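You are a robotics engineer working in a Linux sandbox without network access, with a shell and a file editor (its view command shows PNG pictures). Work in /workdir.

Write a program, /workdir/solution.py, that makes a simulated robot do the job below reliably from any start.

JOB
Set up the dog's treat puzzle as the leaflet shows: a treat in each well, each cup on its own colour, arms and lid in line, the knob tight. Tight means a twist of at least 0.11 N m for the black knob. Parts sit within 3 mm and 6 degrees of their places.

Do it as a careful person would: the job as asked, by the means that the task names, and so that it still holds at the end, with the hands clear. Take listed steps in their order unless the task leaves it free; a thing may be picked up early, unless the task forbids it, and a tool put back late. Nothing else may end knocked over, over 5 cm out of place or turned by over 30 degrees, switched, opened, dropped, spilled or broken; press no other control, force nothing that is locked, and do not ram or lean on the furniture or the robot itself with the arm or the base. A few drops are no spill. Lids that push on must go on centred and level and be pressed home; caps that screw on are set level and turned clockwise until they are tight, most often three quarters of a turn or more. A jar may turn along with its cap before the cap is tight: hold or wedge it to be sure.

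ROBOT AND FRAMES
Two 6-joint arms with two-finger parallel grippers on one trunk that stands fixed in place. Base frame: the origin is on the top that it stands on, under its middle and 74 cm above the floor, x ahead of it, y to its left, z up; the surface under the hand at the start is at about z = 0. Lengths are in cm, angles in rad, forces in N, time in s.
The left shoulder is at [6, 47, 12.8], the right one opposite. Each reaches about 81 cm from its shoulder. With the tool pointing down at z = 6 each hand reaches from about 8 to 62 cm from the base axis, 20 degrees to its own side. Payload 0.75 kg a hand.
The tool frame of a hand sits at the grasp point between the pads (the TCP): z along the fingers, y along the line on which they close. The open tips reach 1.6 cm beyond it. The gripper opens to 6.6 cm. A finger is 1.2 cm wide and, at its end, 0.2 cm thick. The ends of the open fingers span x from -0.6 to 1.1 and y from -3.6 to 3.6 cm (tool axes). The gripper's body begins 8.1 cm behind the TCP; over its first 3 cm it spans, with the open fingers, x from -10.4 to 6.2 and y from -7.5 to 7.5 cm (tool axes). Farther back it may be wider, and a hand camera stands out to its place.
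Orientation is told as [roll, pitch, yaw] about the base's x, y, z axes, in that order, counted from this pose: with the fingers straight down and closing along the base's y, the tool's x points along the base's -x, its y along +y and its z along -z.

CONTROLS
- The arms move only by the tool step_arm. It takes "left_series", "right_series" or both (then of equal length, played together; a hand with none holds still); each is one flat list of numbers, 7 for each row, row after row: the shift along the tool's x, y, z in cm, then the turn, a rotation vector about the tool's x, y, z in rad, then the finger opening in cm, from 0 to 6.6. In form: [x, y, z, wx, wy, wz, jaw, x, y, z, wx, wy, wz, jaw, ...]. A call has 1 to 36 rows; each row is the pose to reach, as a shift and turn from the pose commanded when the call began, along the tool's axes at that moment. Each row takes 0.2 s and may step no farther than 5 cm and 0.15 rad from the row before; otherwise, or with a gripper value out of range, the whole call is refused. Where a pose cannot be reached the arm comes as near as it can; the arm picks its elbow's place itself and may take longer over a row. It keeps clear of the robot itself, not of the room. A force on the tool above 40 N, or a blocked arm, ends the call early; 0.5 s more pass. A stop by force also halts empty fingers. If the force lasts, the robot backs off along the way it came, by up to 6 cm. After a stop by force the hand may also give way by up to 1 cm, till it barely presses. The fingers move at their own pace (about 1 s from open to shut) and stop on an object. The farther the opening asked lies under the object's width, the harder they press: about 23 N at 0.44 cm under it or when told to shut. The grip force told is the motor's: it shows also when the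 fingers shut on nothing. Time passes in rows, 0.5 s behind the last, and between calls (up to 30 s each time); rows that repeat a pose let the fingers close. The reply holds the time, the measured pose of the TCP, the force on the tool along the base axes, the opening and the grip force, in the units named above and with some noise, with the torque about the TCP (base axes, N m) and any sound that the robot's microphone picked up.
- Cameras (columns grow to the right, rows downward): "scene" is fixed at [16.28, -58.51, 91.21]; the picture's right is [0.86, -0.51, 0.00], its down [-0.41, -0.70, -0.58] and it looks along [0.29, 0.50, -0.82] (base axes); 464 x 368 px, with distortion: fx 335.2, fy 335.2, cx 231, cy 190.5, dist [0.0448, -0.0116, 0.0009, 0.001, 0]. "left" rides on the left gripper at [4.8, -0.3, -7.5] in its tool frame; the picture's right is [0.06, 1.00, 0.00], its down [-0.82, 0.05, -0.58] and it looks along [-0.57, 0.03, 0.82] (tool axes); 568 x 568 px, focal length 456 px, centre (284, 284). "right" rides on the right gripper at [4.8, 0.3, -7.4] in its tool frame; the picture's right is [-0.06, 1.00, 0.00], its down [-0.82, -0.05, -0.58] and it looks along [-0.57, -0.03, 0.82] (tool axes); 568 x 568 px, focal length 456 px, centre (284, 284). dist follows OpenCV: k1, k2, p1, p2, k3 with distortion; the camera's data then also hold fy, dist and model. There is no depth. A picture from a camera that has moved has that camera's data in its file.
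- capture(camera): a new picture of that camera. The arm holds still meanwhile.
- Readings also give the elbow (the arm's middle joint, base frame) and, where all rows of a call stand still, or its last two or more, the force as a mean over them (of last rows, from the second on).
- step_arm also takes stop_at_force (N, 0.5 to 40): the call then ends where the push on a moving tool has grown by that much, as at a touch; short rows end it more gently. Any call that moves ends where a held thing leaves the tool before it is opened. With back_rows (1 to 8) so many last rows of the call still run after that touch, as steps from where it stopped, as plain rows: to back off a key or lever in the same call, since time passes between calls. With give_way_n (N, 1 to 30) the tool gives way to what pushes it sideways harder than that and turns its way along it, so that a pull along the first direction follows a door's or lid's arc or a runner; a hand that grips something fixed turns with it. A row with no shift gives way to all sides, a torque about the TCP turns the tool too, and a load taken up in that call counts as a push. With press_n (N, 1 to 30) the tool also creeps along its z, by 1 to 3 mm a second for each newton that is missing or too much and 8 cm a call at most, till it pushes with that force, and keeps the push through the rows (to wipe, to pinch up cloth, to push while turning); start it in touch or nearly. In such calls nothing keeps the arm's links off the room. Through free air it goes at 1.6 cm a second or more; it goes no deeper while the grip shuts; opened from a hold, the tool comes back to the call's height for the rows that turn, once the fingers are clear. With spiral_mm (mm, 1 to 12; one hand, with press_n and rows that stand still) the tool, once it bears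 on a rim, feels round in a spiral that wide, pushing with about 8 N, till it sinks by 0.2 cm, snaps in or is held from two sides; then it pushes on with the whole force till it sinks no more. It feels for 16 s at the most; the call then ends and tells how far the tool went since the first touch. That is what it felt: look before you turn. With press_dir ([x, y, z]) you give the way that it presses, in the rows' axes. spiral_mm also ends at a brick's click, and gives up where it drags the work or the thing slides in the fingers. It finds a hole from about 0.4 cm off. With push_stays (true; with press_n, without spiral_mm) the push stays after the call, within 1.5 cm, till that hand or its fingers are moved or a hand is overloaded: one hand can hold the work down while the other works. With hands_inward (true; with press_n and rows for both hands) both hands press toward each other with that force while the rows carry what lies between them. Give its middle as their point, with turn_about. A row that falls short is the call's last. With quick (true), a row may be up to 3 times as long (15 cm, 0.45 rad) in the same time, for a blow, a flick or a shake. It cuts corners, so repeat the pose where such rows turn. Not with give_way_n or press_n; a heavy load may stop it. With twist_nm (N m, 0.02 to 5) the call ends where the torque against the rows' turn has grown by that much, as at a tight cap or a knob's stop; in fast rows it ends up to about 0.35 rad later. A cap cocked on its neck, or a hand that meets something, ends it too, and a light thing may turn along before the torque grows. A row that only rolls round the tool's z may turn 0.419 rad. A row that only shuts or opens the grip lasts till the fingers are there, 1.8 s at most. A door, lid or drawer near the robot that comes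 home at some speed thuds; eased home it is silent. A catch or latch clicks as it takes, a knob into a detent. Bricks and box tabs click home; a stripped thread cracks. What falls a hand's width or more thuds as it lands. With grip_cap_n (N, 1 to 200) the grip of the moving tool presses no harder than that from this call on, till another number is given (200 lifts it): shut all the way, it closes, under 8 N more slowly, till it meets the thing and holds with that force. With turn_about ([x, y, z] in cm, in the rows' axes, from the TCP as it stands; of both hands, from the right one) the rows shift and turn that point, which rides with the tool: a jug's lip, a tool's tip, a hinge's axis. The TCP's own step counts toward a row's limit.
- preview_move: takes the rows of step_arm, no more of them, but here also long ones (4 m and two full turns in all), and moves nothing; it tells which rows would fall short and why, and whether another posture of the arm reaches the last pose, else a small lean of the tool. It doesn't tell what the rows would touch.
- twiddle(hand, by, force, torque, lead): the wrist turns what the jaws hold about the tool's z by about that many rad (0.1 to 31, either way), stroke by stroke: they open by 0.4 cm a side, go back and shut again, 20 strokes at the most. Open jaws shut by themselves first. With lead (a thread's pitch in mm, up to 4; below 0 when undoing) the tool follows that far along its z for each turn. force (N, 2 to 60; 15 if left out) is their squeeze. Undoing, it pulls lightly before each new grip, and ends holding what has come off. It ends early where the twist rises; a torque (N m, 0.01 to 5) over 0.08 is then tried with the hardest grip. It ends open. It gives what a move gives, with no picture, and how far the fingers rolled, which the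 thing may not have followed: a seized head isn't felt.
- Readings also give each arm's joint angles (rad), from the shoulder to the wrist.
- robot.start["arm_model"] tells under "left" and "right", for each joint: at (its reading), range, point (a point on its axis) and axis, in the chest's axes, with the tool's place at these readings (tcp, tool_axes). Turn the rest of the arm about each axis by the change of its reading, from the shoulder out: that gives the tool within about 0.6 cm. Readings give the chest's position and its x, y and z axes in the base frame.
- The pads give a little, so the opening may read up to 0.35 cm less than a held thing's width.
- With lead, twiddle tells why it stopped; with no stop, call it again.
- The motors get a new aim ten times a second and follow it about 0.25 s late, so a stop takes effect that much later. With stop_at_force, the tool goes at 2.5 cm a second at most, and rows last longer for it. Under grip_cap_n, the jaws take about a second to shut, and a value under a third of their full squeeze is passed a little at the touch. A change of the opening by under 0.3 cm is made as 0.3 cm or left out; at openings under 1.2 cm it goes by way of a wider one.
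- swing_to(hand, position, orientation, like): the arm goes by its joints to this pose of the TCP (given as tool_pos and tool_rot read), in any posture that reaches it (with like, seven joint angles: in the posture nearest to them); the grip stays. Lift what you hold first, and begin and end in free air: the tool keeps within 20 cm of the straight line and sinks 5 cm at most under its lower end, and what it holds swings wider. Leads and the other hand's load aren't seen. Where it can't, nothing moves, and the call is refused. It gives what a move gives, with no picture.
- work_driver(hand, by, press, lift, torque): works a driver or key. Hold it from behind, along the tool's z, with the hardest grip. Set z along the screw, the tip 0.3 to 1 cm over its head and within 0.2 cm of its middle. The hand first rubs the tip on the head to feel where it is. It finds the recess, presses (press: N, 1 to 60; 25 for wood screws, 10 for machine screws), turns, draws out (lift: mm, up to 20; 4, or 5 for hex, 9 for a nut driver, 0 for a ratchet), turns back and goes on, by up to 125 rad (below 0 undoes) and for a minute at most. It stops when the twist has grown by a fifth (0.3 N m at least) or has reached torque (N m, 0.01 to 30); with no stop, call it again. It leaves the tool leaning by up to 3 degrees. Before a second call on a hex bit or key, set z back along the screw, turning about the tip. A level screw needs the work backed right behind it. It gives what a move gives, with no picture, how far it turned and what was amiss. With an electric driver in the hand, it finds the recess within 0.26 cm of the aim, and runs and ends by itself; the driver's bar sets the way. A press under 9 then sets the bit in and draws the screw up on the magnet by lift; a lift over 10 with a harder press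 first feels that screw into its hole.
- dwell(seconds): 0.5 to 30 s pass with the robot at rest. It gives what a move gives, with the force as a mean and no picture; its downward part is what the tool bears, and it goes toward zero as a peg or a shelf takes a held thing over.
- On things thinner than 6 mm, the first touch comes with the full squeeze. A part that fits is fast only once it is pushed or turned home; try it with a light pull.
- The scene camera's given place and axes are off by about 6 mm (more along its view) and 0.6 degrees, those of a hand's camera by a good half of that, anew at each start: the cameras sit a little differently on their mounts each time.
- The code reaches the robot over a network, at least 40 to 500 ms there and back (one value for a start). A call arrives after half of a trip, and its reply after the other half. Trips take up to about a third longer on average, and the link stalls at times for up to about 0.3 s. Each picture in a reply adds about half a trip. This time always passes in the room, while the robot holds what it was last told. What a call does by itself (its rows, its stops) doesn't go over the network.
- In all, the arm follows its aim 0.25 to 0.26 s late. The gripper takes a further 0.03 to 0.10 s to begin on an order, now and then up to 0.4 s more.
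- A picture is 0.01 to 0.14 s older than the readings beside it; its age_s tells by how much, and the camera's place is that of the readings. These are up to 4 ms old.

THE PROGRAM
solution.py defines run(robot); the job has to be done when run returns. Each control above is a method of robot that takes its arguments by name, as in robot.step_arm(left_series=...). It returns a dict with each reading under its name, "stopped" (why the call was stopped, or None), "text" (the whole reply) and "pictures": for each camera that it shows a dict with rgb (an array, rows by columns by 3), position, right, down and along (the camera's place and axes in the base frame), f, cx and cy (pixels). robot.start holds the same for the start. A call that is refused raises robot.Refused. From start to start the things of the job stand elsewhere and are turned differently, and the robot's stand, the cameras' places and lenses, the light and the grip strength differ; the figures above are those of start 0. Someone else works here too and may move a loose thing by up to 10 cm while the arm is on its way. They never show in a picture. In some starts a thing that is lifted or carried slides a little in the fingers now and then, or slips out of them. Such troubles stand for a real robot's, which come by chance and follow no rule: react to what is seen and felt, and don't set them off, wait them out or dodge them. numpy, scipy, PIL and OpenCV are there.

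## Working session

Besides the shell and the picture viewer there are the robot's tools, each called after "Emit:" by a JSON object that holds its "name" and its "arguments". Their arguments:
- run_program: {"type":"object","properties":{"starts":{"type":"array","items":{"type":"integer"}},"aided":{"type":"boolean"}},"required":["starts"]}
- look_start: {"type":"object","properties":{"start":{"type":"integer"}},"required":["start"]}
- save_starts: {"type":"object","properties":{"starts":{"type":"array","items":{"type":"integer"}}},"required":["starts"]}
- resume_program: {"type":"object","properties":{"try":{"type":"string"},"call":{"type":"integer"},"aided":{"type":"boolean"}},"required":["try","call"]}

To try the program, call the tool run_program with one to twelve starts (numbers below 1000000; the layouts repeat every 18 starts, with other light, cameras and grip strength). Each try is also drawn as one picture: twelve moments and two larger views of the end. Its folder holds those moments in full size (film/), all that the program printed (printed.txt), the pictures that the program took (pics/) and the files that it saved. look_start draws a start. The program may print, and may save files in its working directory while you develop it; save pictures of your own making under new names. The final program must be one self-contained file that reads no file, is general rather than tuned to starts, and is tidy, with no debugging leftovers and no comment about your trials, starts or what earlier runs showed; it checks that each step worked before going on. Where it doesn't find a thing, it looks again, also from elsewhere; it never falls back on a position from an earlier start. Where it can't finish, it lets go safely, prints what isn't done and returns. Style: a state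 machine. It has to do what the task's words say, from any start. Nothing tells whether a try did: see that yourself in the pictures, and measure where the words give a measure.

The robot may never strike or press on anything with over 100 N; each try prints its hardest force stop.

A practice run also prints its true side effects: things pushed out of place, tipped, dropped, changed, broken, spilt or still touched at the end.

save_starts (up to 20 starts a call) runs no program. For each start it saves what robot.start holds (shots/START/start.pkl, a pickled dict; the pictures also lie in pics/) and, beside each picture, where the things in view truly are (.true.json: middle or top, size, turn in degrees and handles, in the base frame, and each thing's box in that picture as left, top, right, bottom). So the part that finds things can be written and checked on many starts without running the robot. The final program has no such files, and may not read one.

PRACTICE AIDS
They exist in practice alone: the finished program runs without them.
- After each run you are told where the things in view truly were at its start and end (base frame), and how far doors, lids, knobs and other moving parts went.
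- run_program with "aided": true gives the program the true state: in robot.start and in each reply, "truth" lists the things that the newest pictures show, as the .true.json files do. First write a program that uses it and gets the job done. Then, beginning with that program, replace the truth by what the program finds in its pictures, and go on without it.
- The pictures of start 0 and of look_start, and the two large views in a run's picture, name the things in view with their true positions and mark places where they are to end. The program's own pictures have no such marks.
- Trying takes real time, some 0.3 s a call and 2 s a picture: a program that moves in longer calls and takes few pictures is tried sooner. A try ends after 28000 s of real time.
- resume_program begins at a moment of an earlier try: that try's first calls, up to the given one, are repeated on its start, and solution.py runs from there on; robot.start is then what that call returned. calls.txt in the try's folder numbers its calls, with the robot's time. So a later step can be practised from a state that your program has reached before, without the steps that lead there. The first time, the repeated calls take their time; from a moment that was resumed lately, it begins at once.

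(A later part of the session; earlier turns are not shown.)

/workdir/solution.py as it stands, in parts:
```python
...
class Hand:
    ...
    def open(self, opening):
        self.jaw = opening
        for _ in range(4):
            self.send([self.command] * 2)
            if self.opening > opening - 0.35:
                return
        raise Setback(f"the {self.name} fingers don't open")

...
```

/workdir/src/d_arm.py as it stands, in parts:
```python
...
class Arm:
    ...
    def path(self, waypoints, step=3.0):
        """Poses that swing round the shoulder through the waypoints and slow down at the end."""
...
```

Emit:
{"name": "run_program", "arguments": {"starts": [225,226,227,228,229,230,231,232,233,234,235,236], "aided": false}}

```text
start 225: the program ran to its end; ended at 932 s after 604 calls; force stops 0; side effects: none; picture: runs/055_start225/film.png
truly, at the start (base frame, cm): puzzle board middle [29.7, -10.3, 5.2], turned 0.0 degrees; red puzzle cup middle [32.5, -59.4, 1.9], turned -30.0 degrees; yellow puzzle cup middle [19.3, -35.6, 1.9], turned 67.0 degrees; blue puzzle cup middle [28.1, -32.6, 1.9], turned -163.0 degrees; green puzzle cup middle [65.9, -26.1, 1.9], turned -101.0 degrees; white spacer middle [46.9, 13.6, 0.5], turned -96.0 degrees; orange puzzle arm middle [25.7, 26.3, 1.2], turned -73.0 degrees; teal puzzle arm middle [28.3, 9.0, 1.2], turned -7.0 degrees; purple puzzle lid middle [24.0, 40.0, 0.6], turned 173.0 degrees; round dog treat middle [42.1, -28.8, 1.2], turned -93.0 degrees; round dog treat middle [41.5, -34.0, 1.2], turned -93.0 degrees; round dog treat middle [41.2, -39.1, 1.2], turned -93.0 degrees; round dog treat middle [40.7, -44.7, 1.2], turned -93.0 degrees; round dog treat middle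 [47.6, -28.6, 1.2], turned -93.0 degrees; round dog treat middle [46.8, -34.3, 1.2], turned -93.0 degrees; round dog treat middle [47.0, -39.6, 1.2], turned -93.0 degrees
truly, at the end (base frame, cm): puzzle board middle [29.7, -10.3, 5.2], turned 0.0 degrees; red puzzle cup middle [18.2, -16.5, 4.2], turned 64.0 degrees; yellow puzzle cup middle [41.2, -16.5, 4.2], turned 21.0 degrees; blue puzzle cup middle [41.3, -4.1, 4.2], turned -145.0 degrees; green puzzle cup middle [18.2, -4.0, 4.2], turned 105.0 degrees; white spacer middle [29.7, -10.3, 2.8], turned -142.0 degrees; orange puzzle arm middle [29.7, -10.3, 4.4], turned -179.0 degrees; teal puzzle arm middle [29.7, -10.4, 6.7], turned 0.0 degrees; purple puzzle lid middle [29.7, -10.3, 8.4], turned 0.0 degrees; round dog treat middle [18.3, -4.0, 3.1], turned -26.0 degrees; round dog treat middle [41.3, -4.1, 3.1], turned -46.0 degrees; round dog treat middle [41.2, -16.6, 3.1], turned -107.0 degrees; round dog treat middle [18.3, -16.3, 3.1], turned -12.0 degrees; black knob middle [29.7, -10.3, 10.5], turned 125.0 degrees; steel treat tray middle [44.1, -36.8, 0.5], turned -93.0 degrees
The puzzle is set up.

start 226: the program ran to its end; ended at 1120 s after 663 calls; force stops 0; side effects: none; picture: runs/055_start226/film.png
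truly, at the start (base frame, cm): puzzle board middle [32.5, 5.1, 5.2], turned -6.0 degrees; red puzzle cup middle [33.5, -49.9, 1.9], turned -144.0 degrees; yellow puzzle cup middle [22.7, -12.9, 1.9], turned -115.0 degrees; green puzzle cup middle [50.5, -18.2, 1.9], turned -16.0 degrees; white spacer middle [50.9, 31.5, 0.5], turned 67.0 degrees; orange puzzle arm middle [42.6, 23.9, 1.2], turned 9.0 degrees; teal puzzle arm middle [27.2, 37.0, 1.2], turned -89.0 degrees; purple puzzle lid middle [65.5, 32.1, 0.6], turned 118.0 degrees; round dog treat middle [36.4, -20.6, 1.2], turned -90.0 degrees; round dog treat middle [36.1, -25.9, 1.2], turned -90.0 degrees; round dog treat middle [36.1, -31.0, 1.2], turned -90.0 degrees; round dog treat middle [35.8, -36.6, 1.2], turned -90.0 degrees; round dog treat middle [41.9, -20.2, 1.2], turned -90.0 degrees; round dog treat middle [41.4, -26.0, 1.2], turned -90.0 degrees; round dog treat middle [41.8, -31.3, 1.2], turned -90.0 degrees; round dog treat middle [41.7, -36.9, 1.2], turned -90.0 degrees
truly, at the end (base frame, cm): puzzle board middle [32.5, 5.1, 5.2], turned -6.0 degrees; red puzzle cup middle [20.5, 0.2, 4.2], turned -64.0 degrees; yellow puzzle cup middle [43.2, -2.3, 4.2], turned -99.0 degrees; blue puzzle cup middle [44.7, 10.0, 4.2], turned -84.0 degrees; green puzzle cup middle [21.7, 12.4, 4.2], turned 72.0 degrees; orange puzzle arm middle [32.5, 5.1, 4.4], turned -6.0 degrees; teal puzzle arm middle [32.6, 5.0, 6.7], turned -6.0 degrees; purple puzzle lid middle [32.6, 5.0, 8.4], turned 174.0 degrees; black knob middle [32.5, 5.1, 10.5], turned -134.0 degrees; steel treat tray middle [38.9, -28.6, 0.5], turned -90.0 degrees
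the left hand was stopped: stopped in row 8 (left hand): the held thing left the tool; the commanded pose is now the measured one
the left hand was stopped: stopped in row 12 (left hand): the held thing left the tool; the commanded pose is now the measured one
The puzzle is set up.

start 227: the program ran to its end; ended at 1117 s after 654 calls; force stops 0; side effects: none; picture: runs/055_start227/film.png
truly, at the start (base frame, cm): puzzle board middle [35.6, 5.5, 5.2], turned 60.0 degrees; red puzzle cup middle [27.6, -40.5, 1.9], turned -61.0 degrees; yellow puzzle cup middle [49.1, -47.6, 1.9], turned -154.0 degrees; blue puzzle cup middle [22.1, -28.8, 1.9], turned -106.0 degrees; green puzzle cup middle [28.9, -17.5, 1.9], turned -8.0 degrees; white spacer middle [61.9, 35.9, 0.5], turned 151.0 degrees; orange puzzle arm middle [43.6, 36.2, 1.2], turned -72.0 degrees; teal puzzle arm middle [30.8, 33.4, 1.2], turned -122.0 degrees; round dog treat middle [38.0, -22.2, 1.2], turned -83.0 degrees; round dog treat middle [38.3, -27.4, 1.2], turned -83.0 degrees; round dog treat middle [39.0, -32.5, 1.2], turned -83.0 degrees; round dog treat middle [39.4, -38.1, 1.2], turned -83.0 degrees; round dog treat middle [43.4, -21.1, 1.2], turned -83.0 degrees; round dog treat middle [43.6, -26.8, 1.2], turned -83.0 degrees; round dog treat middle [44.7, -32.0, 1.2], turned -83.0 degrees; round dog treat middle [45.3, -37.7, 1.2], turned -83.0 degrees
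truly, at the end (base frame, cm): puzzle board middle [35.7, 5.5, 5.2], turned 60.0 degrees; red puzzle cup middle [35.4, -7.5, 4.2], turned -9.0 degrees; yellow puzzle cup middle [46.8, 12.4, 4.2], turned -8.0 degrees; blue puzzle cup middle [36.1, 18.6, 4.2], turned -44.0 degrees; green puzzle cup middle [24.6, -1.3, 4.2], turned -7.0 degrees; orange puzzle arm middle [35.6, 5.5, 4.4], turned -120.0 degrees; teal puzzle arm middle [35.7, 5.6, 6.7], turned 60.0 degrees; purple puzzle lid middle [35.7, 5.5, 8.4], turned 60.0 degrees; steel treat tray middle [41.4, -29.7, 0.5], turned -83.0 degrees
the treat has moved
The puzzle is set up.

start 228: the program ran to its end; ended at 1100 s after 633 calls; force stops 0; side effects: none; picture: runs/055_start228/film.png
truly, at the start (base frame, cm): puzzle board middle [34.2, 5.2, 5.2], turned -168.0 degrees; red puzzle cup middle [27.8, -19.7, 1.9], turned 135.0 degrees; yellow puzzle cup middle [63.7, -20.0, 1.9], turned 83.0 degrees; blue puzzle cup middle [17.5, -26.0, 1.9], turned -173.0 degrees; green puzzle cup middle [24.9, -39.7, 1.9], turned 69.0 degrees; white spacer middle [27.3, 56.1, 0.5], turned 22.0 degrees; orange puzzle arm middle [40.6, 34.3, 1.2], turned -66.0 degrees; teal puzzle arm middle [16.3, 27.9, 1.2], turned -143.0 degrees; purple puzzle lid middle [65.4, 40.2, 0.6], turned -170.0 degrees; round dog treat middle [40.0, -18.5, 1.2], turned -86.0 degrees; round dog treat middle [40.1, -23.7, 1.2], turned -86.0 degrees; round dog treat middle [40.5, -28.8, 1.2], turned -86.0 degrees; round dog treat middle [40.6, -34.4, 1.2], turned -86.0 degrees; round dog treat middle [45.5, -17.7, 1.2], turned -86.0 degrees; round dog treat middle [45.4, -23.4, 1.2], turned -86.0 degrees;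 round dog treat middle [46.2, -28.7, 1.2], turned -86.0 degrees
truly, at the end (base frame, cm): puzzle board middle [34.2, 5.2, 5.2], turned -168.0 degrees; red puzzle cup middle [44.2, 13.6, 4.2], turned 132.0 degrees; yellow puzzle cup middle [21.7, 9.0, 4.2], turned 86.0 degrees; blue puzzle cup middle [24.2, -3.1, 4.2], turned -166.0 degrees; green puzzle cup middle [46.8, 1.6, 4.2], turned -174.0 degrees; white spacer middle [34.2, 5.3, 2.8], turned -65.0 degrees; orange puzzle arm middle [34.1, 5.3, 4.4], turned 12.0 degrees; teal puzzle arm middle [34.2, 5.3, 6.7], turned 12.0 degrees; purple puzzle lid middle [34.2, 5.3, 8.4], turned -168.0 degrees; black knob middle [34.2, 5.2, 10.5], turned 104.0 degrees; steel treat tray middle [43.1, -26.2, 0.5], turned -86.0 degrees
The puzzle is set up.

start 229: the program ran to its end; ended at 1240 s after 711 calls; force stops 0; side effects: none; picture: runs/055_start229/film.png
truly, at the start (base frame, cm): puzzle board middle [36.8, 1.0, 5.2], turned 69.0 degrees; red puzzle cup middle [21.2, -42.3, 1.9], turned 91.0 degrees; blue puzzle cup middle [20.8, -32.2, 1.9], turned -178.0 degrees; green puzzle cup middle [29.0, -29.7, 1.9], turned -70.0 degrees; white spacer middle [40.6, 23.7, 0.5], turned -66.0 degrees; orange puzzle arm middle [13.8, 26.0, 1.2], turned 54.0 degrees; teal puzzle arm middle [37.8, 35.5, 1.2], turned 33.0 degrees; purple puzzle lid middle [26.4, 54.9, 0.6], turned -177.0 degrees; round dog treat middle [40.5, -24.6, 1.2], turned -90.0 degrees; round dog treat middle [40.2, -29.8, 1.2], turned -90.0 degrees; round dog treat middle [40.2, -34.9, 1.2], turned -90.0 degrees; round dog treat middle [40.0, -40.6, 1.2], turned -90.0 degrees; round dog treat middle [46.0, -24.1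, 1.2], turned -90.0 degrees; round dog treat middle [45.5, -29.9, 1.2], turned -90.0 degrees; round dog treat middle [46.0, -35.2, 1.2], turned -90.0 degrees; round dog treat middle [45.9, -40.8, 1.2], turned -90.0 degrees
truly, at the end (base frame, cm): puzzle board middle [36.7, 1.1, 5.2], turned 69.0 degrees; red puzzle cup middle [38.5, -11.8, 4.2], turned 152.0 degrees; yellow puzzle cup middle [46.7, 9.6, 4.2], turned 19.0 degrees; blue puzzle cup middle [35.0, 13.9, 4.2], turned -116.0 degrees; green puzzle cup middle [26.9, -7.4, 4.2], turned -45.0 degrees; orange puzzle arm middle [36.8, 1.0, 4.4], turned 69.0 degrees; teal puzzle arm middle [36.7, 1.0, 6.7], turned -111.0 degrees; purple puzzle lid middle [36.7, 1.1, 8.4], turned 69.0 degrees; black knob middle [36.7, 1.1, 10.5], turned 159.0 degrees; steel treat tray middle [43.0, -32.5, 0.5], turned -90.0 degrees; dog treat tin middle [65.0, -54.0, 6.5], turned -115.0 degrees
The puzzle is set up.

start 230: the program ran to its end; ended at 937 s after 596 calls; force stops 0; side effects: none; picture: runs/055_start230/film.png
truly, at the start (base frame, cm): puzzle board middle [27.9, 9.5, 5.2], turned 165.0 degrees; red puzzle cup middle [52.6, -41.2, 1.9], turned 12.0 degrees; yellow puzzle cup middle [22.1, -18.4, 1.9], turned 96.0 degrees; blue puzzle cup middle [53.2, -24.2, 1.9], turned 107.0 degrees; green puzzle cup middle [31.5, -45.1, 1.9], turned 129.0 degrees; white spacer middle [54.9, 46.1, 0.5], turned 85.0 degrees; orange puzzle arm middle [31.9, 35.2, 1.2], turned -108.0 degrees; teal puzzle arm middle [26.0, 59.7, 1.2], turned -91.0 degrees; purple puzzle lid middle [45.9, 38.9, 0.6], turned -90.0 degrees; round dog treat middle [38.2, -14.4, 1.2], turned -94.0 degrees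; round dog treat middle [37.6, -19.6, 1.2], turned -94.0 degrees; round dog treat middle [37.3, -24.7, 1.2], turned -94.0 degrees; round dog treat middle [36.7, -30.3, 1.2], turned -94.0 degrees; round dog treat middle [43.8, -14.3, 1.2], turned -94.0 degrees; round dog treat middle [42.9, -20.1, 1.2], turned -94.0 degrees; round dog treat middle [43.0, -25.4, 1.2], turned -94.0 degrees
truly, at the end (base frame, cm): puzzle board middle [27.9, 9.6, 5.2], turned 165.0 degrees; red puzzle cup middle [40.7, 12.7, 4.2], turned -20.0 degrees; yellow puzzle cup middle [18.4, 18.5, 4.2], turned 76.0 degrees; blue puzzle cup middle [15.2, 6.7, 4.2], turned 146.0 degrees; green puzzle cup middle [37.4, 0.7, 4.2], turned -150.0 degrees; white spacer middle [27.9, 9.6, 2.8], turned 25.0 degrees; orange puzzle arm middle [27.9, 9.6, 4.4], turned -14.0 degrees; teal puzzle arm middle [28.0, 9.6, 6.7], turned 165.0 degrees; purple puzzle lid middle [27.9, 9.6, 8.4], turned 165.0 degrees; black knob middle [27.9, 9.6, 10.5], turned -80.0 degrees; steel treat tray middle [40.2, -22.5, 0.5], turned -94.0 degrees
The puzzle is set up.

start 231: the program ran to its end; ended at 1072 s after 579 calls; force stops 0; side effects: none; picture: runs/055_start231/film.png
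truly, at the start (base frame, cm): puzzle board middle [28.1, -5.9, 5.2], turned 149.0 degrees; red puzzle cup middle [21.4, -29.0, 1.9], turned -42.0 degrees; yellow puzzle cup middle [51.0, -11.1, 1.9], turned 105.0 degrees; blue puzzle cup middle [23.7, -50.8, 1.9], turned 67.0 degrees; green puzzle cup middle [19.1, -37.6, 1.9], turned -78.0 degrees; white spacer middle [43.6, 15.1, 0.5], turned -1.0 degrees; orange puzzle arm middle [45.9, 24.5, 1.2], turned 9.0 degrees; teal puzzle arm middle [24.8, 20.8, 1.2], turned -78.0 degrees; purple puzzle lid middle [42.0, 46.4, 0.6], turned 121.0 degrees; round dog treat middle [49.4, -33.3, 1.2], turned -103.0 degrees; round dog treat middle [47.9, -38.3, 1.2], turned -103.0 degrees; round dog treat middle [46.9, -43.3, 1.2], turned -103.0 degrees; round dog treat middle [45.4, -48.7, 1.2], turned -103.0 degrees; round dog treat middle [54.9, -34.1, 1.2], turned -103.0 degrees; round dog treat middle [53.2, -39.6, 1.2], turned -103.0 degrees; round dog treat middle [52.4, -44.8, 1.2], turned -103.0 degrees
truly, at the end (base frame, cm): puzzle board middle [28.1, -6.1, 5.2], turned 149.0 degrees; red puzzle cup middle [41.1, -6.8, 4.2], turned -58.0 degrees; yellow puzzle cup middle [21.4, 5.2, 4.2], turned -175.0 degrees; blue puzzle cup middle [15.1, -5.4, 4.2], turned 128.0 degrees; green puzzle cup middle [34.7, -17.3, 4.2], turned -52.0 degrees; white spacer middle [28.1, -6.1, 2.8], turned -24.0 degrees; orange puzzle arm middle [28.1, -6.1, 4.4], turned -31.0 degrees; teal puzzle arm middle [28.0, -6.1, 6.7], turned -31.0 degrees; purple puzzle lid middle [28.1, -6.2, 8.4], turned 152.0 degrees; black knob middle [28.1, -6.1, 10.5], turned -143.0 degrees; steel treat tray middle [50.1, -41.6, 0.5], turned -103.0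 degrees
The puzzle is set up.

start 232: the program ran to its end; ended at 903 s after 607 calls; force stops 0; side effects: none; picture: runs/055_start232/film.png
truly, at the start (base frame, cm): puzzle board middle [28.2, 2.3, 5.2], turned -88.0 degrees; red puzzle cup middle [58.5, -27.8, 1.9], turned -1.0 degrees; yellow puzzle cup middle [46.2, -2.2, 1.9], turned 173.0 degrees; blue puzzle cup middle [38.1, -53.2, 1.9], turned -146.0 degrees; green puzzle cup middle [19.2, -32.8, 1.9], turned 19.0 degrees; white spacer middle [27.1, 54.1, 0.5], turned -21.0 degrees; orange puzzle arm middle [37.8, 47.0, 1.2], turned 93.0 degrees; teal puzzle arm middle [16.5, 31.0, 1.2], turned 11.0 degrees; purple puzzle lid middle [51.7, 31.1, 0.6], turned -172.0 degrees; round dog treat middle [41.1, -23.6, 1.2], turned -112.0 degrees; round dog treat middle [38.8, -28.3, 1.2], turned -112.0 degrees; round dog treat middle [37.0, -33.0, 1.2], turned -112.0 degrees; round dog treat middle [34.6, -38.1, 1.2], turned -112.0 degrees; round dog treat middle [46.4, -25.2, 1.2], turned -112.0 degrees; round dog treat middle [43.8, -30.4, 1.2], turned -112.0 degrees; round dog treat middle [42.2, -35.4, 1.2], turned -112.0 degrees
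truly, at the end (base frame, cm): puzzle board middle [28.2, 2.3, 5.2], turned -88.0 degrees; red puzzle cup middle [21.7, 13.6, 4.2], turned -41.0 degrees; yellow puzzle cup middle [22.4, -9.3, 4.2], turned 161.0 degrees; blue puzzle cup middle [34.8, -8.9, 4.2], turned -158.0 degrees; green puzzle cup middle [34.1, 13.9, 4.2], turned 60.0 degrees; orange puzzle arm middle [28.2, 2.3, 4.4], turned 92.0 degrees; teal puzzle arm middle [28.2, 2.3, 6.7], turned -88.0 degrees; purple puzzle lid middle [28.2, 2.3, 8.4], turned 92.0 degrees; black knob middle [28.2, 2.3, 10.5], turned 138.0 degrees; steel treat tray middle [40.4, -31.8, 0.5], turned -112.0 degrees
The puzzle is set up.

start 233: the program ran to its end; ended at 1001 s after 571 calls; force stops 0; side effects: none; picture: runs/055_start233/film.png
truly, at the start (base frame, cm): puzzle board middle [20.4, -2.2, 5.2], turned 76.0 degrees; yellow puzzle cup middle [46.4, -9.4, 1.9], turned 25.0 degrees; blue puzzle cup middle [64.8, -27.7, 1.9], turned -171.0 degrees; green puzzle cup middle [28.5, -38.9, 1.9], turned -76.0 degrees; white spacer middle [29.3, 38.1, 0.5], turned 114.0 degrees; orange puzzle arm middle [41.5, 13.1, 1.2], turned -124.0 degrees; teal puzzle arm middle [35.0, 25.2, 1.2], turned -179.0 degrees; purple puzzle lid middle [53.6, 33.8, 0.6], turned -103.0 degrees; round dog treat middle [40.7, -26.6, 1.2], turned -86.0 degrees; round dog treat middle [40.8, -31.8, 1.2], turned -86.0 degrees; round dog treat middle [41.2, -36.9, 1.2], turned -86.0 degrees; round dog treat middle [41.4, -42.5, 1.2], turned -86.0 degrees; round dog treat middle [46.1, -25.7, 1.2], turned -86.0 degrees; round dog treat middle [46.1, -31.5, 1.2], turned -86.0 degrees; round dog treat middle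 [47.0, -36.7, 1.2], turned -86.0 degrees; round dog treat middle [47.3, -42.4, 1.2], turned -86.0 degrees
truly, at the end (base frame, cm): puzzle board middle [20.3, -2.4, 5.2], turned 76.0 degrees; red puzzle cup middle [23.5, -15.1, 4.2], turned 129.0 degrees; yellow puzzle cup middle [29.0, 7.3, 4.2], turned 4.0 degrees; blue puzzle cup middle [17.0, 10.3, 4.2], turned -95.0 degrees; green puzzle cup middle [11.5, -12.2, 4.2], turned -31.0 degrees; orange puzzle arm middle [20.4, -2.4, 4.4], turned -103.0 degrees; teal puzzle arm middle [20.3, -2.4, 6.7], turned 77.0 degrees; purple puzzle lid middle [20.3, -2.4, 8.4], turned 76.0 degrees; black knob middle [20.3, -2.4, 10.5], turned -73.0 degrees; steel treat tray middle [43.8, -34.3, 0.5], turned -86.0 degrees
The puzzle is set up.

start 234: the program ran to its end; ended at 1115 s after 621 calls; force stops 0; side effects: none; picture: runs/055_start234/film.png
truly, at the start (base frame, cm): puzzle board middle [39.9, -3.3, 5.2], turned -89.0 degrees; red puzzle cup middle [18.7, -11.1, 1.9], turned 32.0 degrees; yellow puzzle cup middle [70.4, -34.1, 1.9], turned 169.0 degrees; blue puzzle cup middle [20.4, -31.6, 1.9], turned -76.0 degrees; green puzzle cup middle [31.0, -28.9, 1.9], turned -37.0 degrees; white spacer middle [25.1, 37.0, 0.5], turned -103.0 degrees; orange puzzle arm middle [21.5, 20.1, 1.2], turned 86.0 degrees; teal puzzle arm middle [32.5, 25.7, 1.2], turned -122.0 degrees; purple puzzle lid middle [51.6, 37.0, 0.6], turned 64.0 degrees; round dog treat middle [43.4, -28.4, 1.2], turned -87.0 degrees; round dog treat middle [43.3, -33.7, 1.2], turned -87.0 degrees; round dog treat middle [43.7, -38.8, 1.2], turned -87.0 degrees; round dog treat middle [43.8, -44.4, 1.2],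 turned -87.0 degrees; round dog treat middle [48.8, -27.7, 1.2], turned -87.0 degrees; round dog treat middle [48.7, -33.4, 1.2], turned -87.0 degrees; round dog treat middle [49.4, -38.7, 1.2], turned -87.0 degrees
truly, at the end (base frame, cm): puzzle board middle [39.9, -3.3, 5.2], turned -89.0 degrees; red puzzle cup middle [33.6, 8.0, 4.2], turned 55.0 degrees; yellow puzzle cup middle [33.9, -14.7, 4.2], turned -152.0 degrees; blue puzzle cup middle [46.4, -14.7, 4.2], turned -145.0 degrees; green puzzle cup middle [46.0, 8.2, 4.2], turned -7.0 degrees; orange puzzle arm middle [40.0, -3.3, 4.4], turned 90.0 degrees; teal puzzle arm middle [40.0, -3.3, 6.7], turned -89.0 degrees; purple puzzle lid middle [40.0, -3.3, 8.4], turned 90.0 degrees; black knob middle [39.9, -3.3, 10.5], turned 107.0 degrees; steel treat tray middle [46.3, -36.2, 0.5], turned -87.0 degrees
The puzzle is set up.

start 235: the program ran to its end; ended at 899 s after 559 calls; force stops 0; side effects: none; picture: runs/055_start235/film.png
truly, at the start (base frame, cm): puzzle board middle [31.6, -3.6, 5.2], turned 136.0 degrees; red puzzle cup middle [46.5, -60.6, 1.9], turned 146.0 degrees; yellow puzzle cup middle [22.0, -40.0, 1.9], turned -116.0 degrees; blue puzzle cup middle [25.5, -48.5, 1.9], turned 99.0 degrees; green puzzle cup middle [34.1, -29.5, 1.9], turned -80.0 degrees; orange puzzle arm middle [43.0, 23.0, 1.2], turned -90.0 degrees; teal puzzle arm middle [30.8, 19.7, 1.2], turned 173.0 degrees; purple puzzle lid middle [17.1, 32.5, 0.6], turned -124.0 degrees; round dog treat middle [43.5, -28.1, 1.2], turned -90.0 degrees; round dog treat middle [43.2, -33.4, 1.2], turned -90.0 degrees; round dog treat middle [43.2, -38.5, 1.2], turned -90.0 degrees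; round dog treat middle [43.0, -44.1, 1.2], turned -90.0 degrees; round dog treat middle [49.0, -27.7, 1.2], turned -90.0 degrees; round dog treat middle [48.6, -33.5, 1.2], turned -90.0 degrees; round dog treat middle [49.0, -38.7, 1.2], turned -90.0 degrees; round dog treat middle [48.9, -44.4, 1.2], turned -90.0 degrees
truly, at the end (base frame, cm): puzzle board middle [31.7, -3.6, 5.2], turned 136.0 degrees; red puzzle cup middle [44.3, -7.1, 4.2], turned -149.0 degrees; yellow puzzle cup middle [27.8, 9.0, 4.2], turned 65.0 degrees; blue puzzle cup middle [19.2, 0.1, 4.2], turned 133.0 degrees; green puzzle cup middle [35.6, -15.9, 4.2], turned -50.0 degrees; orange puzzle arm middle [31.6, -3.6, 4.4], turned -44.0 degrees; teal puzzle arm middle [31.6, -3.5, 6.7], turned 136.0 degrees; purple puzzle lid middle [31.6, -3.6, 8.4], turned 136.0 degrees; black knob middle [31.7, -3.6, 10.5], turned 136.0 degrees; steel treat tray middle [46.0, -36.1, 0.5], turned -90.0 degrees
The puzzle is set up.

start 236: the program ran to its end; ended at 1090 s after 663 calls; force stops 0; side effects: none; picture: runs/055_start236/film.png
truly, at the start (base frame, cm): puzzle board middle [35.0, 0.0, 5.2], turned -90.0 degrees; red puzzle cup middle [24.0, -53.9, 1.9], turned 122.0 degrees; yellow puzzle cup middle [13.1, -9.9, 1.9], turned -77.0 degrees; blue puzzle cup middle [20.2, -17.9, 1.9], turned 120.0 degrees; green puzzle cup middle [30.2, -21.0, 1.9], turned 87.0 degrees; white spacer middle [50.2, 32.7, 0.5], turned -5.0 degrees; orange puzzle arm middle [42.5, 26.6, 1.2], turned -85.0 degrees; teal puzzle arm middle [25.9, 25.2, 1.2], turned 162.0 degrees; purple puzzle lid middle [20.7, 44.0, 0.6], turned 54.0 degrees; round dog treat middle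 [40.5, -24.6, 1.2], turned -90.0 degrees; round dog treat middle [40.2, -29.8, 1.2], turned -90.0 degrees; round dog treat middle [40.2, -34.9, 1.2], turned -90.0 degrees; round dog treat middle [40.0, -40.6, 1.2], turned -90.0 degrees; round dog treat middle [46.0, -24.1, 1.2], turned -90.0 degrees; round dog treat middle [45.5, -29.9, 1.2], turned -90.0 degrees; round dog treat middle [46.0, -35.2, 1.2], turned -90.0 degrees
truly, at the end (base frame, cm): puzzle board middle [34.8, 0.3, 5.2], turned -90.0 degrees; red puzzle cup middle [28.6, 11.9, 4.2], turned -118.0 degrees; yellow puzzle cup middle [28.5, -11.1, 4.2], turned -83.0 degrees; blue puzzle cup middle [41.0, -11.2, 4.2], turned 147.0 degrees; green puzzle cup middle [41.1, 11.7, 4.2], turned -165.0 degrees; orange puzzle arm middle [34.8, 0.4, 4.4], turned -90.0 degrees; teal puzzle arm middle [34.8, 0.3, 6.7], turned 90.0 degrees; purple puzzle lid middle [34.8, 0.3, 8.4], turned -90.0 degrees; black knob middle [34.8, 0.3, 10.5], turned 117.0 degrees; steel treat tray middle [43.0, -32.5, 0.5], turned -90.0 degrees; dog treat tin middle [65.0, -54.0, 6.5], turned -115.0 degrees
the treat has moved
The puzzle is set up.
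```

```bash
cd /workdir && python3 - <<'EOF'
import re
s=open('dev/endchk.py').read()
new='''D={
225:((29.7,-10.3,0),[(18.2,-16.5),(41.2,-16.5),(41.3,-4.1),(18.2,-4.0)],[(29.7,-10.3,-179),(29.7,-10.4,0),(29.7,-10.3,0)]),
226:((32.5,5.1,-6),[(20.5,0.2),(43.2,-2.3),(44.7,10.0),(21.7,12.4)],[(32.5,5.1,-6),(32.6,5.0,-6),(32.6,5.0,174)]),
227:((35.7,5.5,60),[(35.4,-7.5),(46.8,12.4),(36.1,18.6),(24.6,-1.3)],[(35.6,5.5,-120),(35.7,5.6,60),(35.7,5.5,60)]),
228:((34.2,5.2,-168),[(44.2,13.6),(21.7,9.0),(24.2,-3.1),(46.8,1.6)],[(34.1,5.3,12),(34.2,5.3,12),(34.2,5.3,-168)]),
229:((36.7,1.1,69),[(38.5,-11.8),(46.7,9.6),(35.0,13.9),(26.9,-7.4)],[(36.8,1.0,69),(36.7,1.0,-111),(36.7,1.1,69)]),
230:((27.9,9.6,165),[(40.7,12.7),(18.4,18.5),(15.2,6.7),(37.4,0.7)],[(27.9,9.6,-14),(28.0,9.6,165),(27.9,9.6,165)]),
231:((28.1,-6.1,149),[(41.1,-6.8),(21.4,5.2),(15.1,-5.4),(34.7,-17.3)],[(28.1,-6.1,-31),(28.0,-6.1,-31),(28.1,-6.2,152)]),
232:((28.2,2.3,-88),[(21.7,13.6),(22.4,-9.3),(34.8,-8.9),(34.1,13.9)],[(28.2,2.3,92),(28.2,2.3,-88),(28.2,2.3,92)]),
233:((20.3,-2.4,76),[(23.5,-15.1),(29.0,7.3),(17.0,10.3),(11.5,-12.2)],[(20.4,-2.4,-103),(20.3,-2.4,77),(20.3,-2.4,76)]),
234:((39.9,-3.3,-89),[(33.6,8.0),(33.9,-14.7),(46.4,-14.7),(46.0,8.2)],[(40.0,-3.3,90),(40.0,-3.3,-89),(40.0,-3.3,90)]),
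235:((31.7,-3.6,136),[(44.3,-7.1),(27.8,9.0),(19.2,0.1),(35.6,-15.9)],[(31.6,-3.6,-44),(31.6,-3.5,136),(31.6,-3.6,136)]),
236:((34.8,0.3,-90),[(28.6,11.9),(28.5,-11.1),(41.0,-11.2),(41.1,11.7)],[(34.8,0.4,-90),(34.8,0.3,90),(34.8,0.3,-90)]),
}
'''
s=re.sub(r'D=\{.*?\n\}\n',lambda m:new,s,flags=re.S)
open('dev/endchk.py','w').write(s)
EOF
python3 dev/endchk.py; ls runs/055_start227 runs/055_start227/film; for d in runs/055_start*; do echo $d; tail -n 4 $d/calls.txt | cut -c1-120 | tail -1; done; md5sum solution.py
```

```text
225 cups mm [0. 0. 1. 1.] best in rounding [0.5 0.5 0.9 0.6] layers deg [1, 0, 0] mm [0.0, 1.0, 0.0]
226 cups mm [1.1 0.9 1.3 0.7] best in rounding [1.  0.7 1.1 1. ] layers deg [0, 0, 0] mm [0.0, 1.4, 1.4]
227 cups mm [1.  0.5 0.5 0.6] best in rounding [0.8 0.2 0.6 0.8] layers deg [0, 0, 0] mm [1.0, 1.0, 0.0]
228 cups mm [0.7 1.3 1.6 1. ] best in rounding [0.3 1.  1.3 1.3] layers deg [0, 0, 0] mm [1.4, 1.0, 1.0]
229 cups mm [1.5 0.9 1.6 1.1] best in rounding [0.9 1.4 1.5 0.9] layers deg [0, 0, 0] mm [1.4, 1.0, 0.0]
230 cups mm [1.2 0.7 1.1 0.7] best in rounding [1.2 0.7 1.1 0.7] layers deg [1, 0, 0] mm [0.0, 1.0, 0.0]
231 cups mm [1.  0.7 1.  0.7] best in rounding [0.8 0.8 0.8 0.6] layers deg [0, 0, 3] mm [0.0, 1.0, 1.0]
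232 cups mm [1.  1.1 0.8 1.5] best in rounding [0.6 1.  1.1 1.1] layers deg [0, 0, 0] mm [0.0, 0.0, 0.0]
233 cups mm [0.5 1.1 0.8 1.4] best in rounding [1.1 0.6 0.6 1.1] layers deg [1, 1, 0] mm [1.0, 0.0, 0.0]
234 cups mm [1.3 2.1 1.  1.5] best in rounding [1.3 1.8 1.7 0.8] layers deg [-1, 0, -1] mm [1.0, 1.0, 1.0]
235 cups mm [0.4 1.7 1.9 1.6] best in rounding [0.7 1.4 1.6 1.6] layers deg [0, 0, 0] mm [1.0, 1.4, 1.0]
236 cups mm [1.  1.4 0.  1.4] best in rounding [0.9 0.9 0.6 0.9] layers deg [0, 0, 0] mm [1.0, 0.0, 0.0]
runs/055_start227:
calls.txt
film
film.png
pics
printed.txt
solution.py

runs/055_start227/film:
00_0s.png
01_39s.png
02_84s.png
03_129s.png
04_182s.png
05_265s.png
06_365s.png
07_503s.png
08_694s.png
09_816s.png
10_962s.png
11_1117s.png
runs/055_start225
604 931.8 s step_arm
runs/055_start226
663 1120.1 s step_arm
runs/055_start227
654 1116.7 s step_arm
runs/055_start228
633 1099.9 s step_arm
runs/055_start229
711 1240.0 s step_arm
runs/055_start230
596 937.2 s step_arm
runs/055_start231
579 1071.7 s step_arm
runs/055_start232
607 903.0 s step_arm
runs/055_start233
571 1000.5 s step_arm
runs/055_start234
621 1115.0 s step_arm
runs/055_start235
559 899.2 s step_arm
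runs/055_start236
663 1090.1 s step_arm
3e990e07b7fb10fd5bf2f57eb6383e4c  solution.py
```

View /workdir/runs/055_start227/film.png

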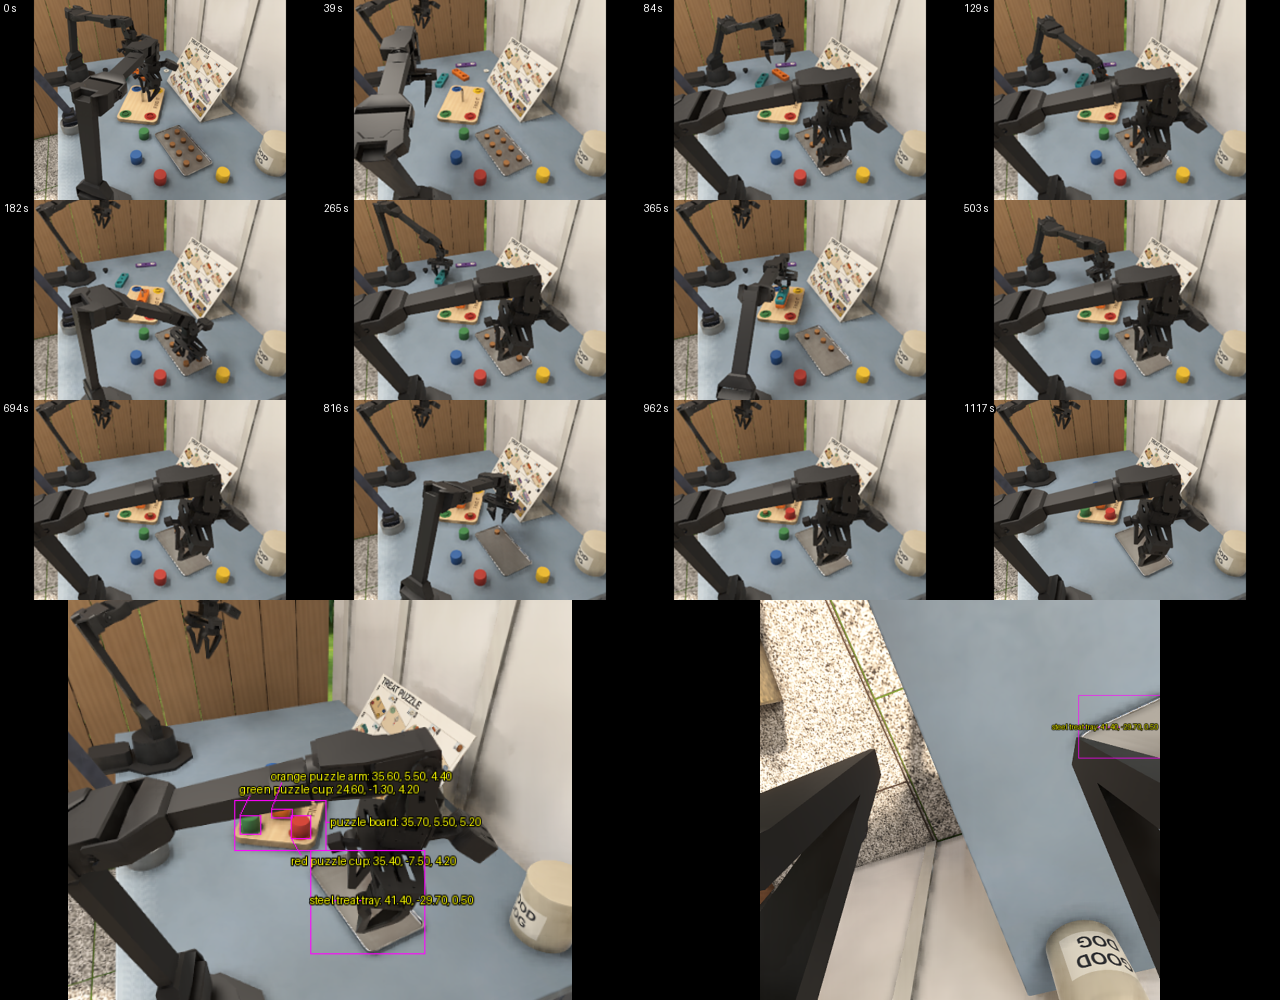

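```bash
cd /workdir && ls runs/055_start227/pics | tail -8; python3 - <<'EOF'
import glob,cv2,numpy as np,os
tiles=[]
for d in sorted(glob.glob('runs/055_start*')):
    ps=sorted(p for p in glob.glob(d+'/pics/*') if not p.endswith('json') and 'scene' not in p)
    im=cv2.resize(cv2.imread(ps[-1]),(400,400),interpolation=cv2.INTER_AREA)
    cv2.putText(im,d[-3:]+' '+os.path.basename(ps[-1]),(5,18),0,0.55,(0,0,255),2)
    tiles.append(im)
cv2.imwrite('dev/ends055.png',np.vstack([np.hstack(tiles[i:i+4]) for i in range(0,12,4)]))
EOF
```

```text
700_left.json
700_left.png
702_left.json
702_left.png
706_right.json
706_right.png
708_right.json
708_right.png
```

View /workdir/dev/ends055.png

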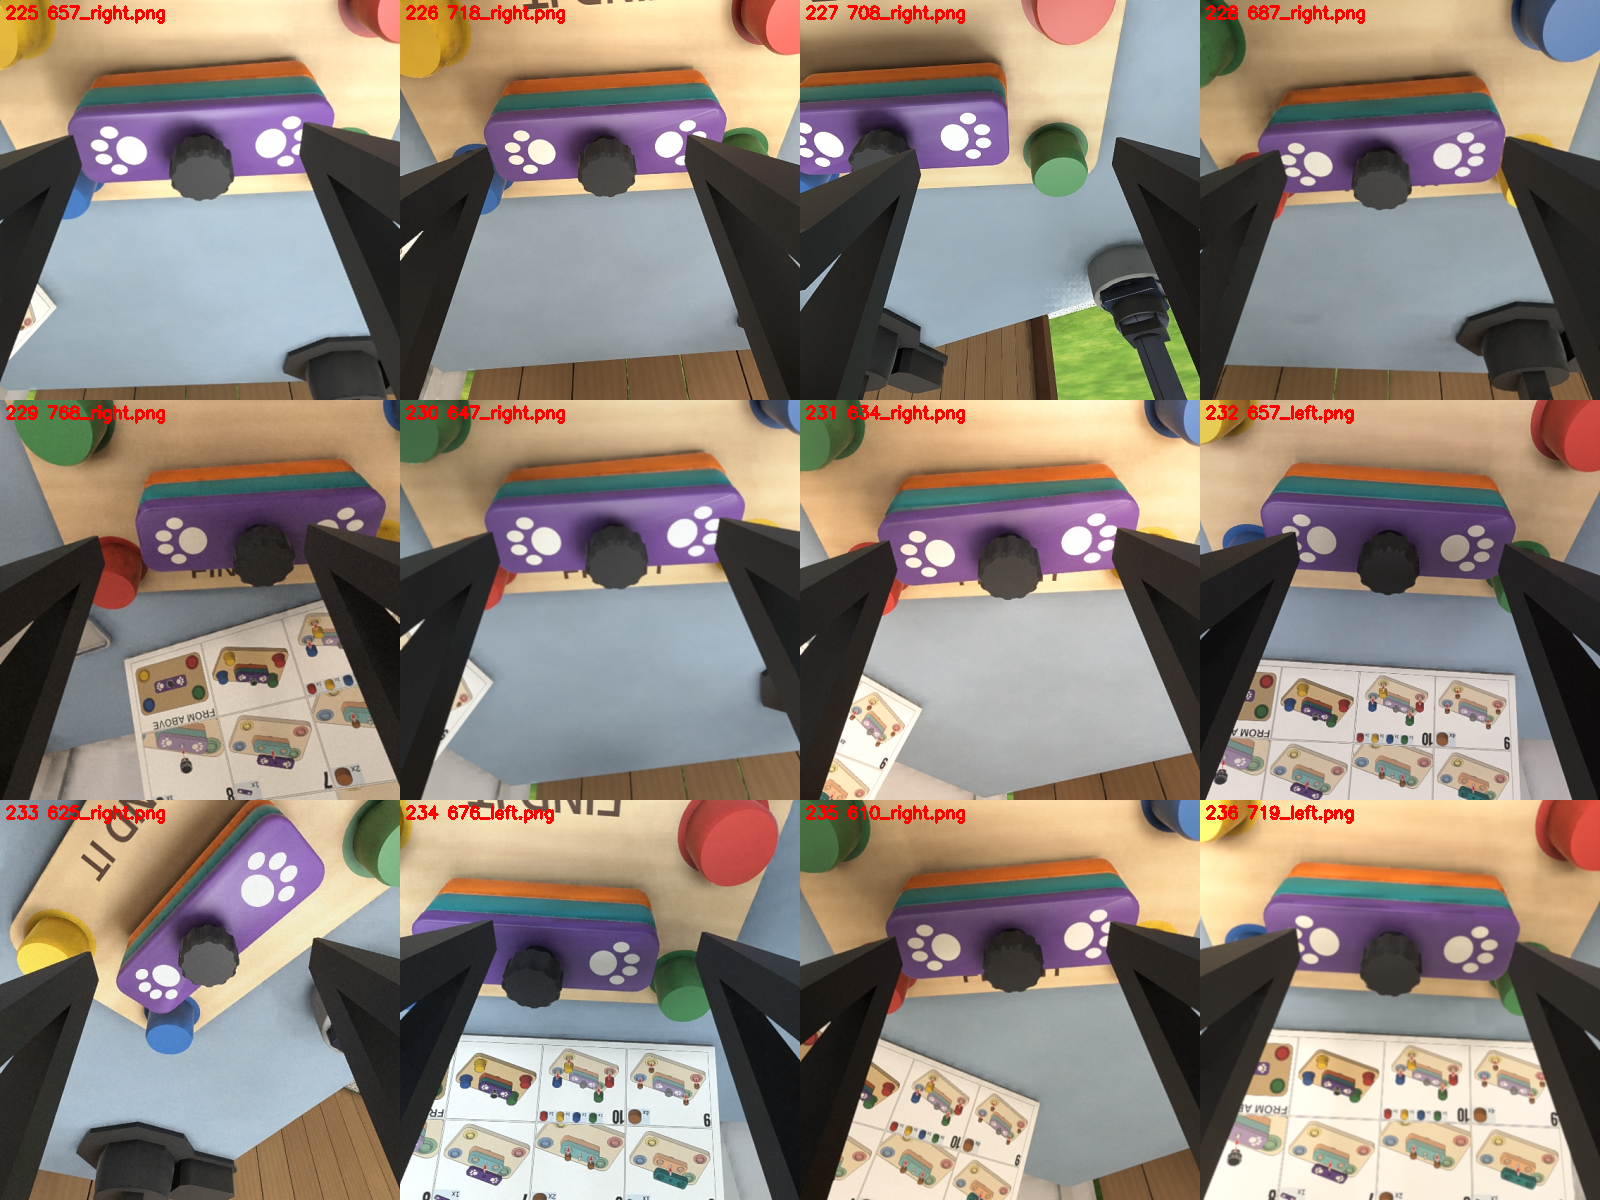

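```bash
cd /workdir && python3 - <<'EOF'
import glob,cv2,numpy as np,os,json
tiles=[]
for d in sorted(glob.glob('runs/055_start*')):
    p=sorted(glob.glob(d+'/film/*'))[-1]
    im=cv2.resize(cv2.imread(p),(400,317),interpolation=cv2.INTER_AREA)
    cv2.putText(im,d[-3:],(5,18),0,0.55,(0,0,255),2)
    tiles.append(im)
cv2.imwrite('dev/scene055.png',np.vstack([np.hstack(tiles[i:i+4]) for i in range(0,12,4)]))
EOF
head -30 runs/055_start226/calls.txt; grep -v "step_arm$\|capture$" runs/055_start226/calls.txt | head -40; cat runs/055_start226/pics/$(ls runs/055_start226/pics | sed -n 41p); ls runs/055_start226/pics | wc -l
```

```text
1 5.5 s step_arm
2 6.5 s step_arm
3 10.7 s step_arm
4 12.0 s step_arm
5 12.2 s capture
6 14.3 s step_arm
7 14.6 s capture
8 16.9 s step_arm
9 17.1 s capture
10 19.4 s step_arm
11 19.7 s capture
12 21.9 s step_arm
13 22.2 s capture
14 27.7 s step_arm
15 29.1 s step_arm
16 29.3 s capture
17 31.4 s step_arm
18 31.6 s capture
19 33.9 s step_arm
20 34.1 s capture
21 36.4 s step_arm
22 36.6 s capture
23 38.7 s step_arm
24 39.0 s capture
25 42.9 s step_arm
26 43.1 s capture
27 47.2 s step_arm
28 47.5 s capture
29 53.2 s step_arm
30 54.4 s step_arm
50 98.8 s preview_move
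61 115.1 s preview_move
83 146.3 s preview_move
94 160.3 s preview_move
112 190.0 s preview_move
123 206.5 s preview_move
135 223.8 s preview_move
148 240.6 s preview_move
166 271.9 s preview_move
183 297.5 s preview_move
194 312.6 s preview_move
209 339.1 s preview_move
212 343.8 s preview_move
223 359.6 s preview_move
234 376.5 s preview_move
244 390.8 s preview_move
257 416.3 s preview_move
274 441.8 s preview_move
285 455.5 s preview_move
296 472.3 s preview_move
307 486.5 s preview_move
396 657.6 s preview_move
406 671.5 s preview_move
416 686.1 s preview_move
426 698.6 s preview_move
438 717.6 s preview_move
448 731.6 s preview_move
460 757.6 s preview_move
471 774.5 s preview_move
492 805.9 s preview_move
503 822.8 s preview_move
517 849.1 s preview_move
529 868.0 s preview_move
540 882.6 s preview_move
551 898.0 s preview_move
567 927.3 s preview_move
578 943.8 s preview_move
590 970.9 s preview_move
602 989.2 s preview_move
615 1013.8 s preview_move
{"position": [34.77, 11.26, 32.34], "right": [0.9572, -0.2895, 0.0075], "down": [-0.2619, -0.8542, 0.4492], "along": [-0.1236, -0.4319, -0.8934], "f": 456.3, "cx": 284.0, "cy": 284.0, "age_s": 0.042}326
```

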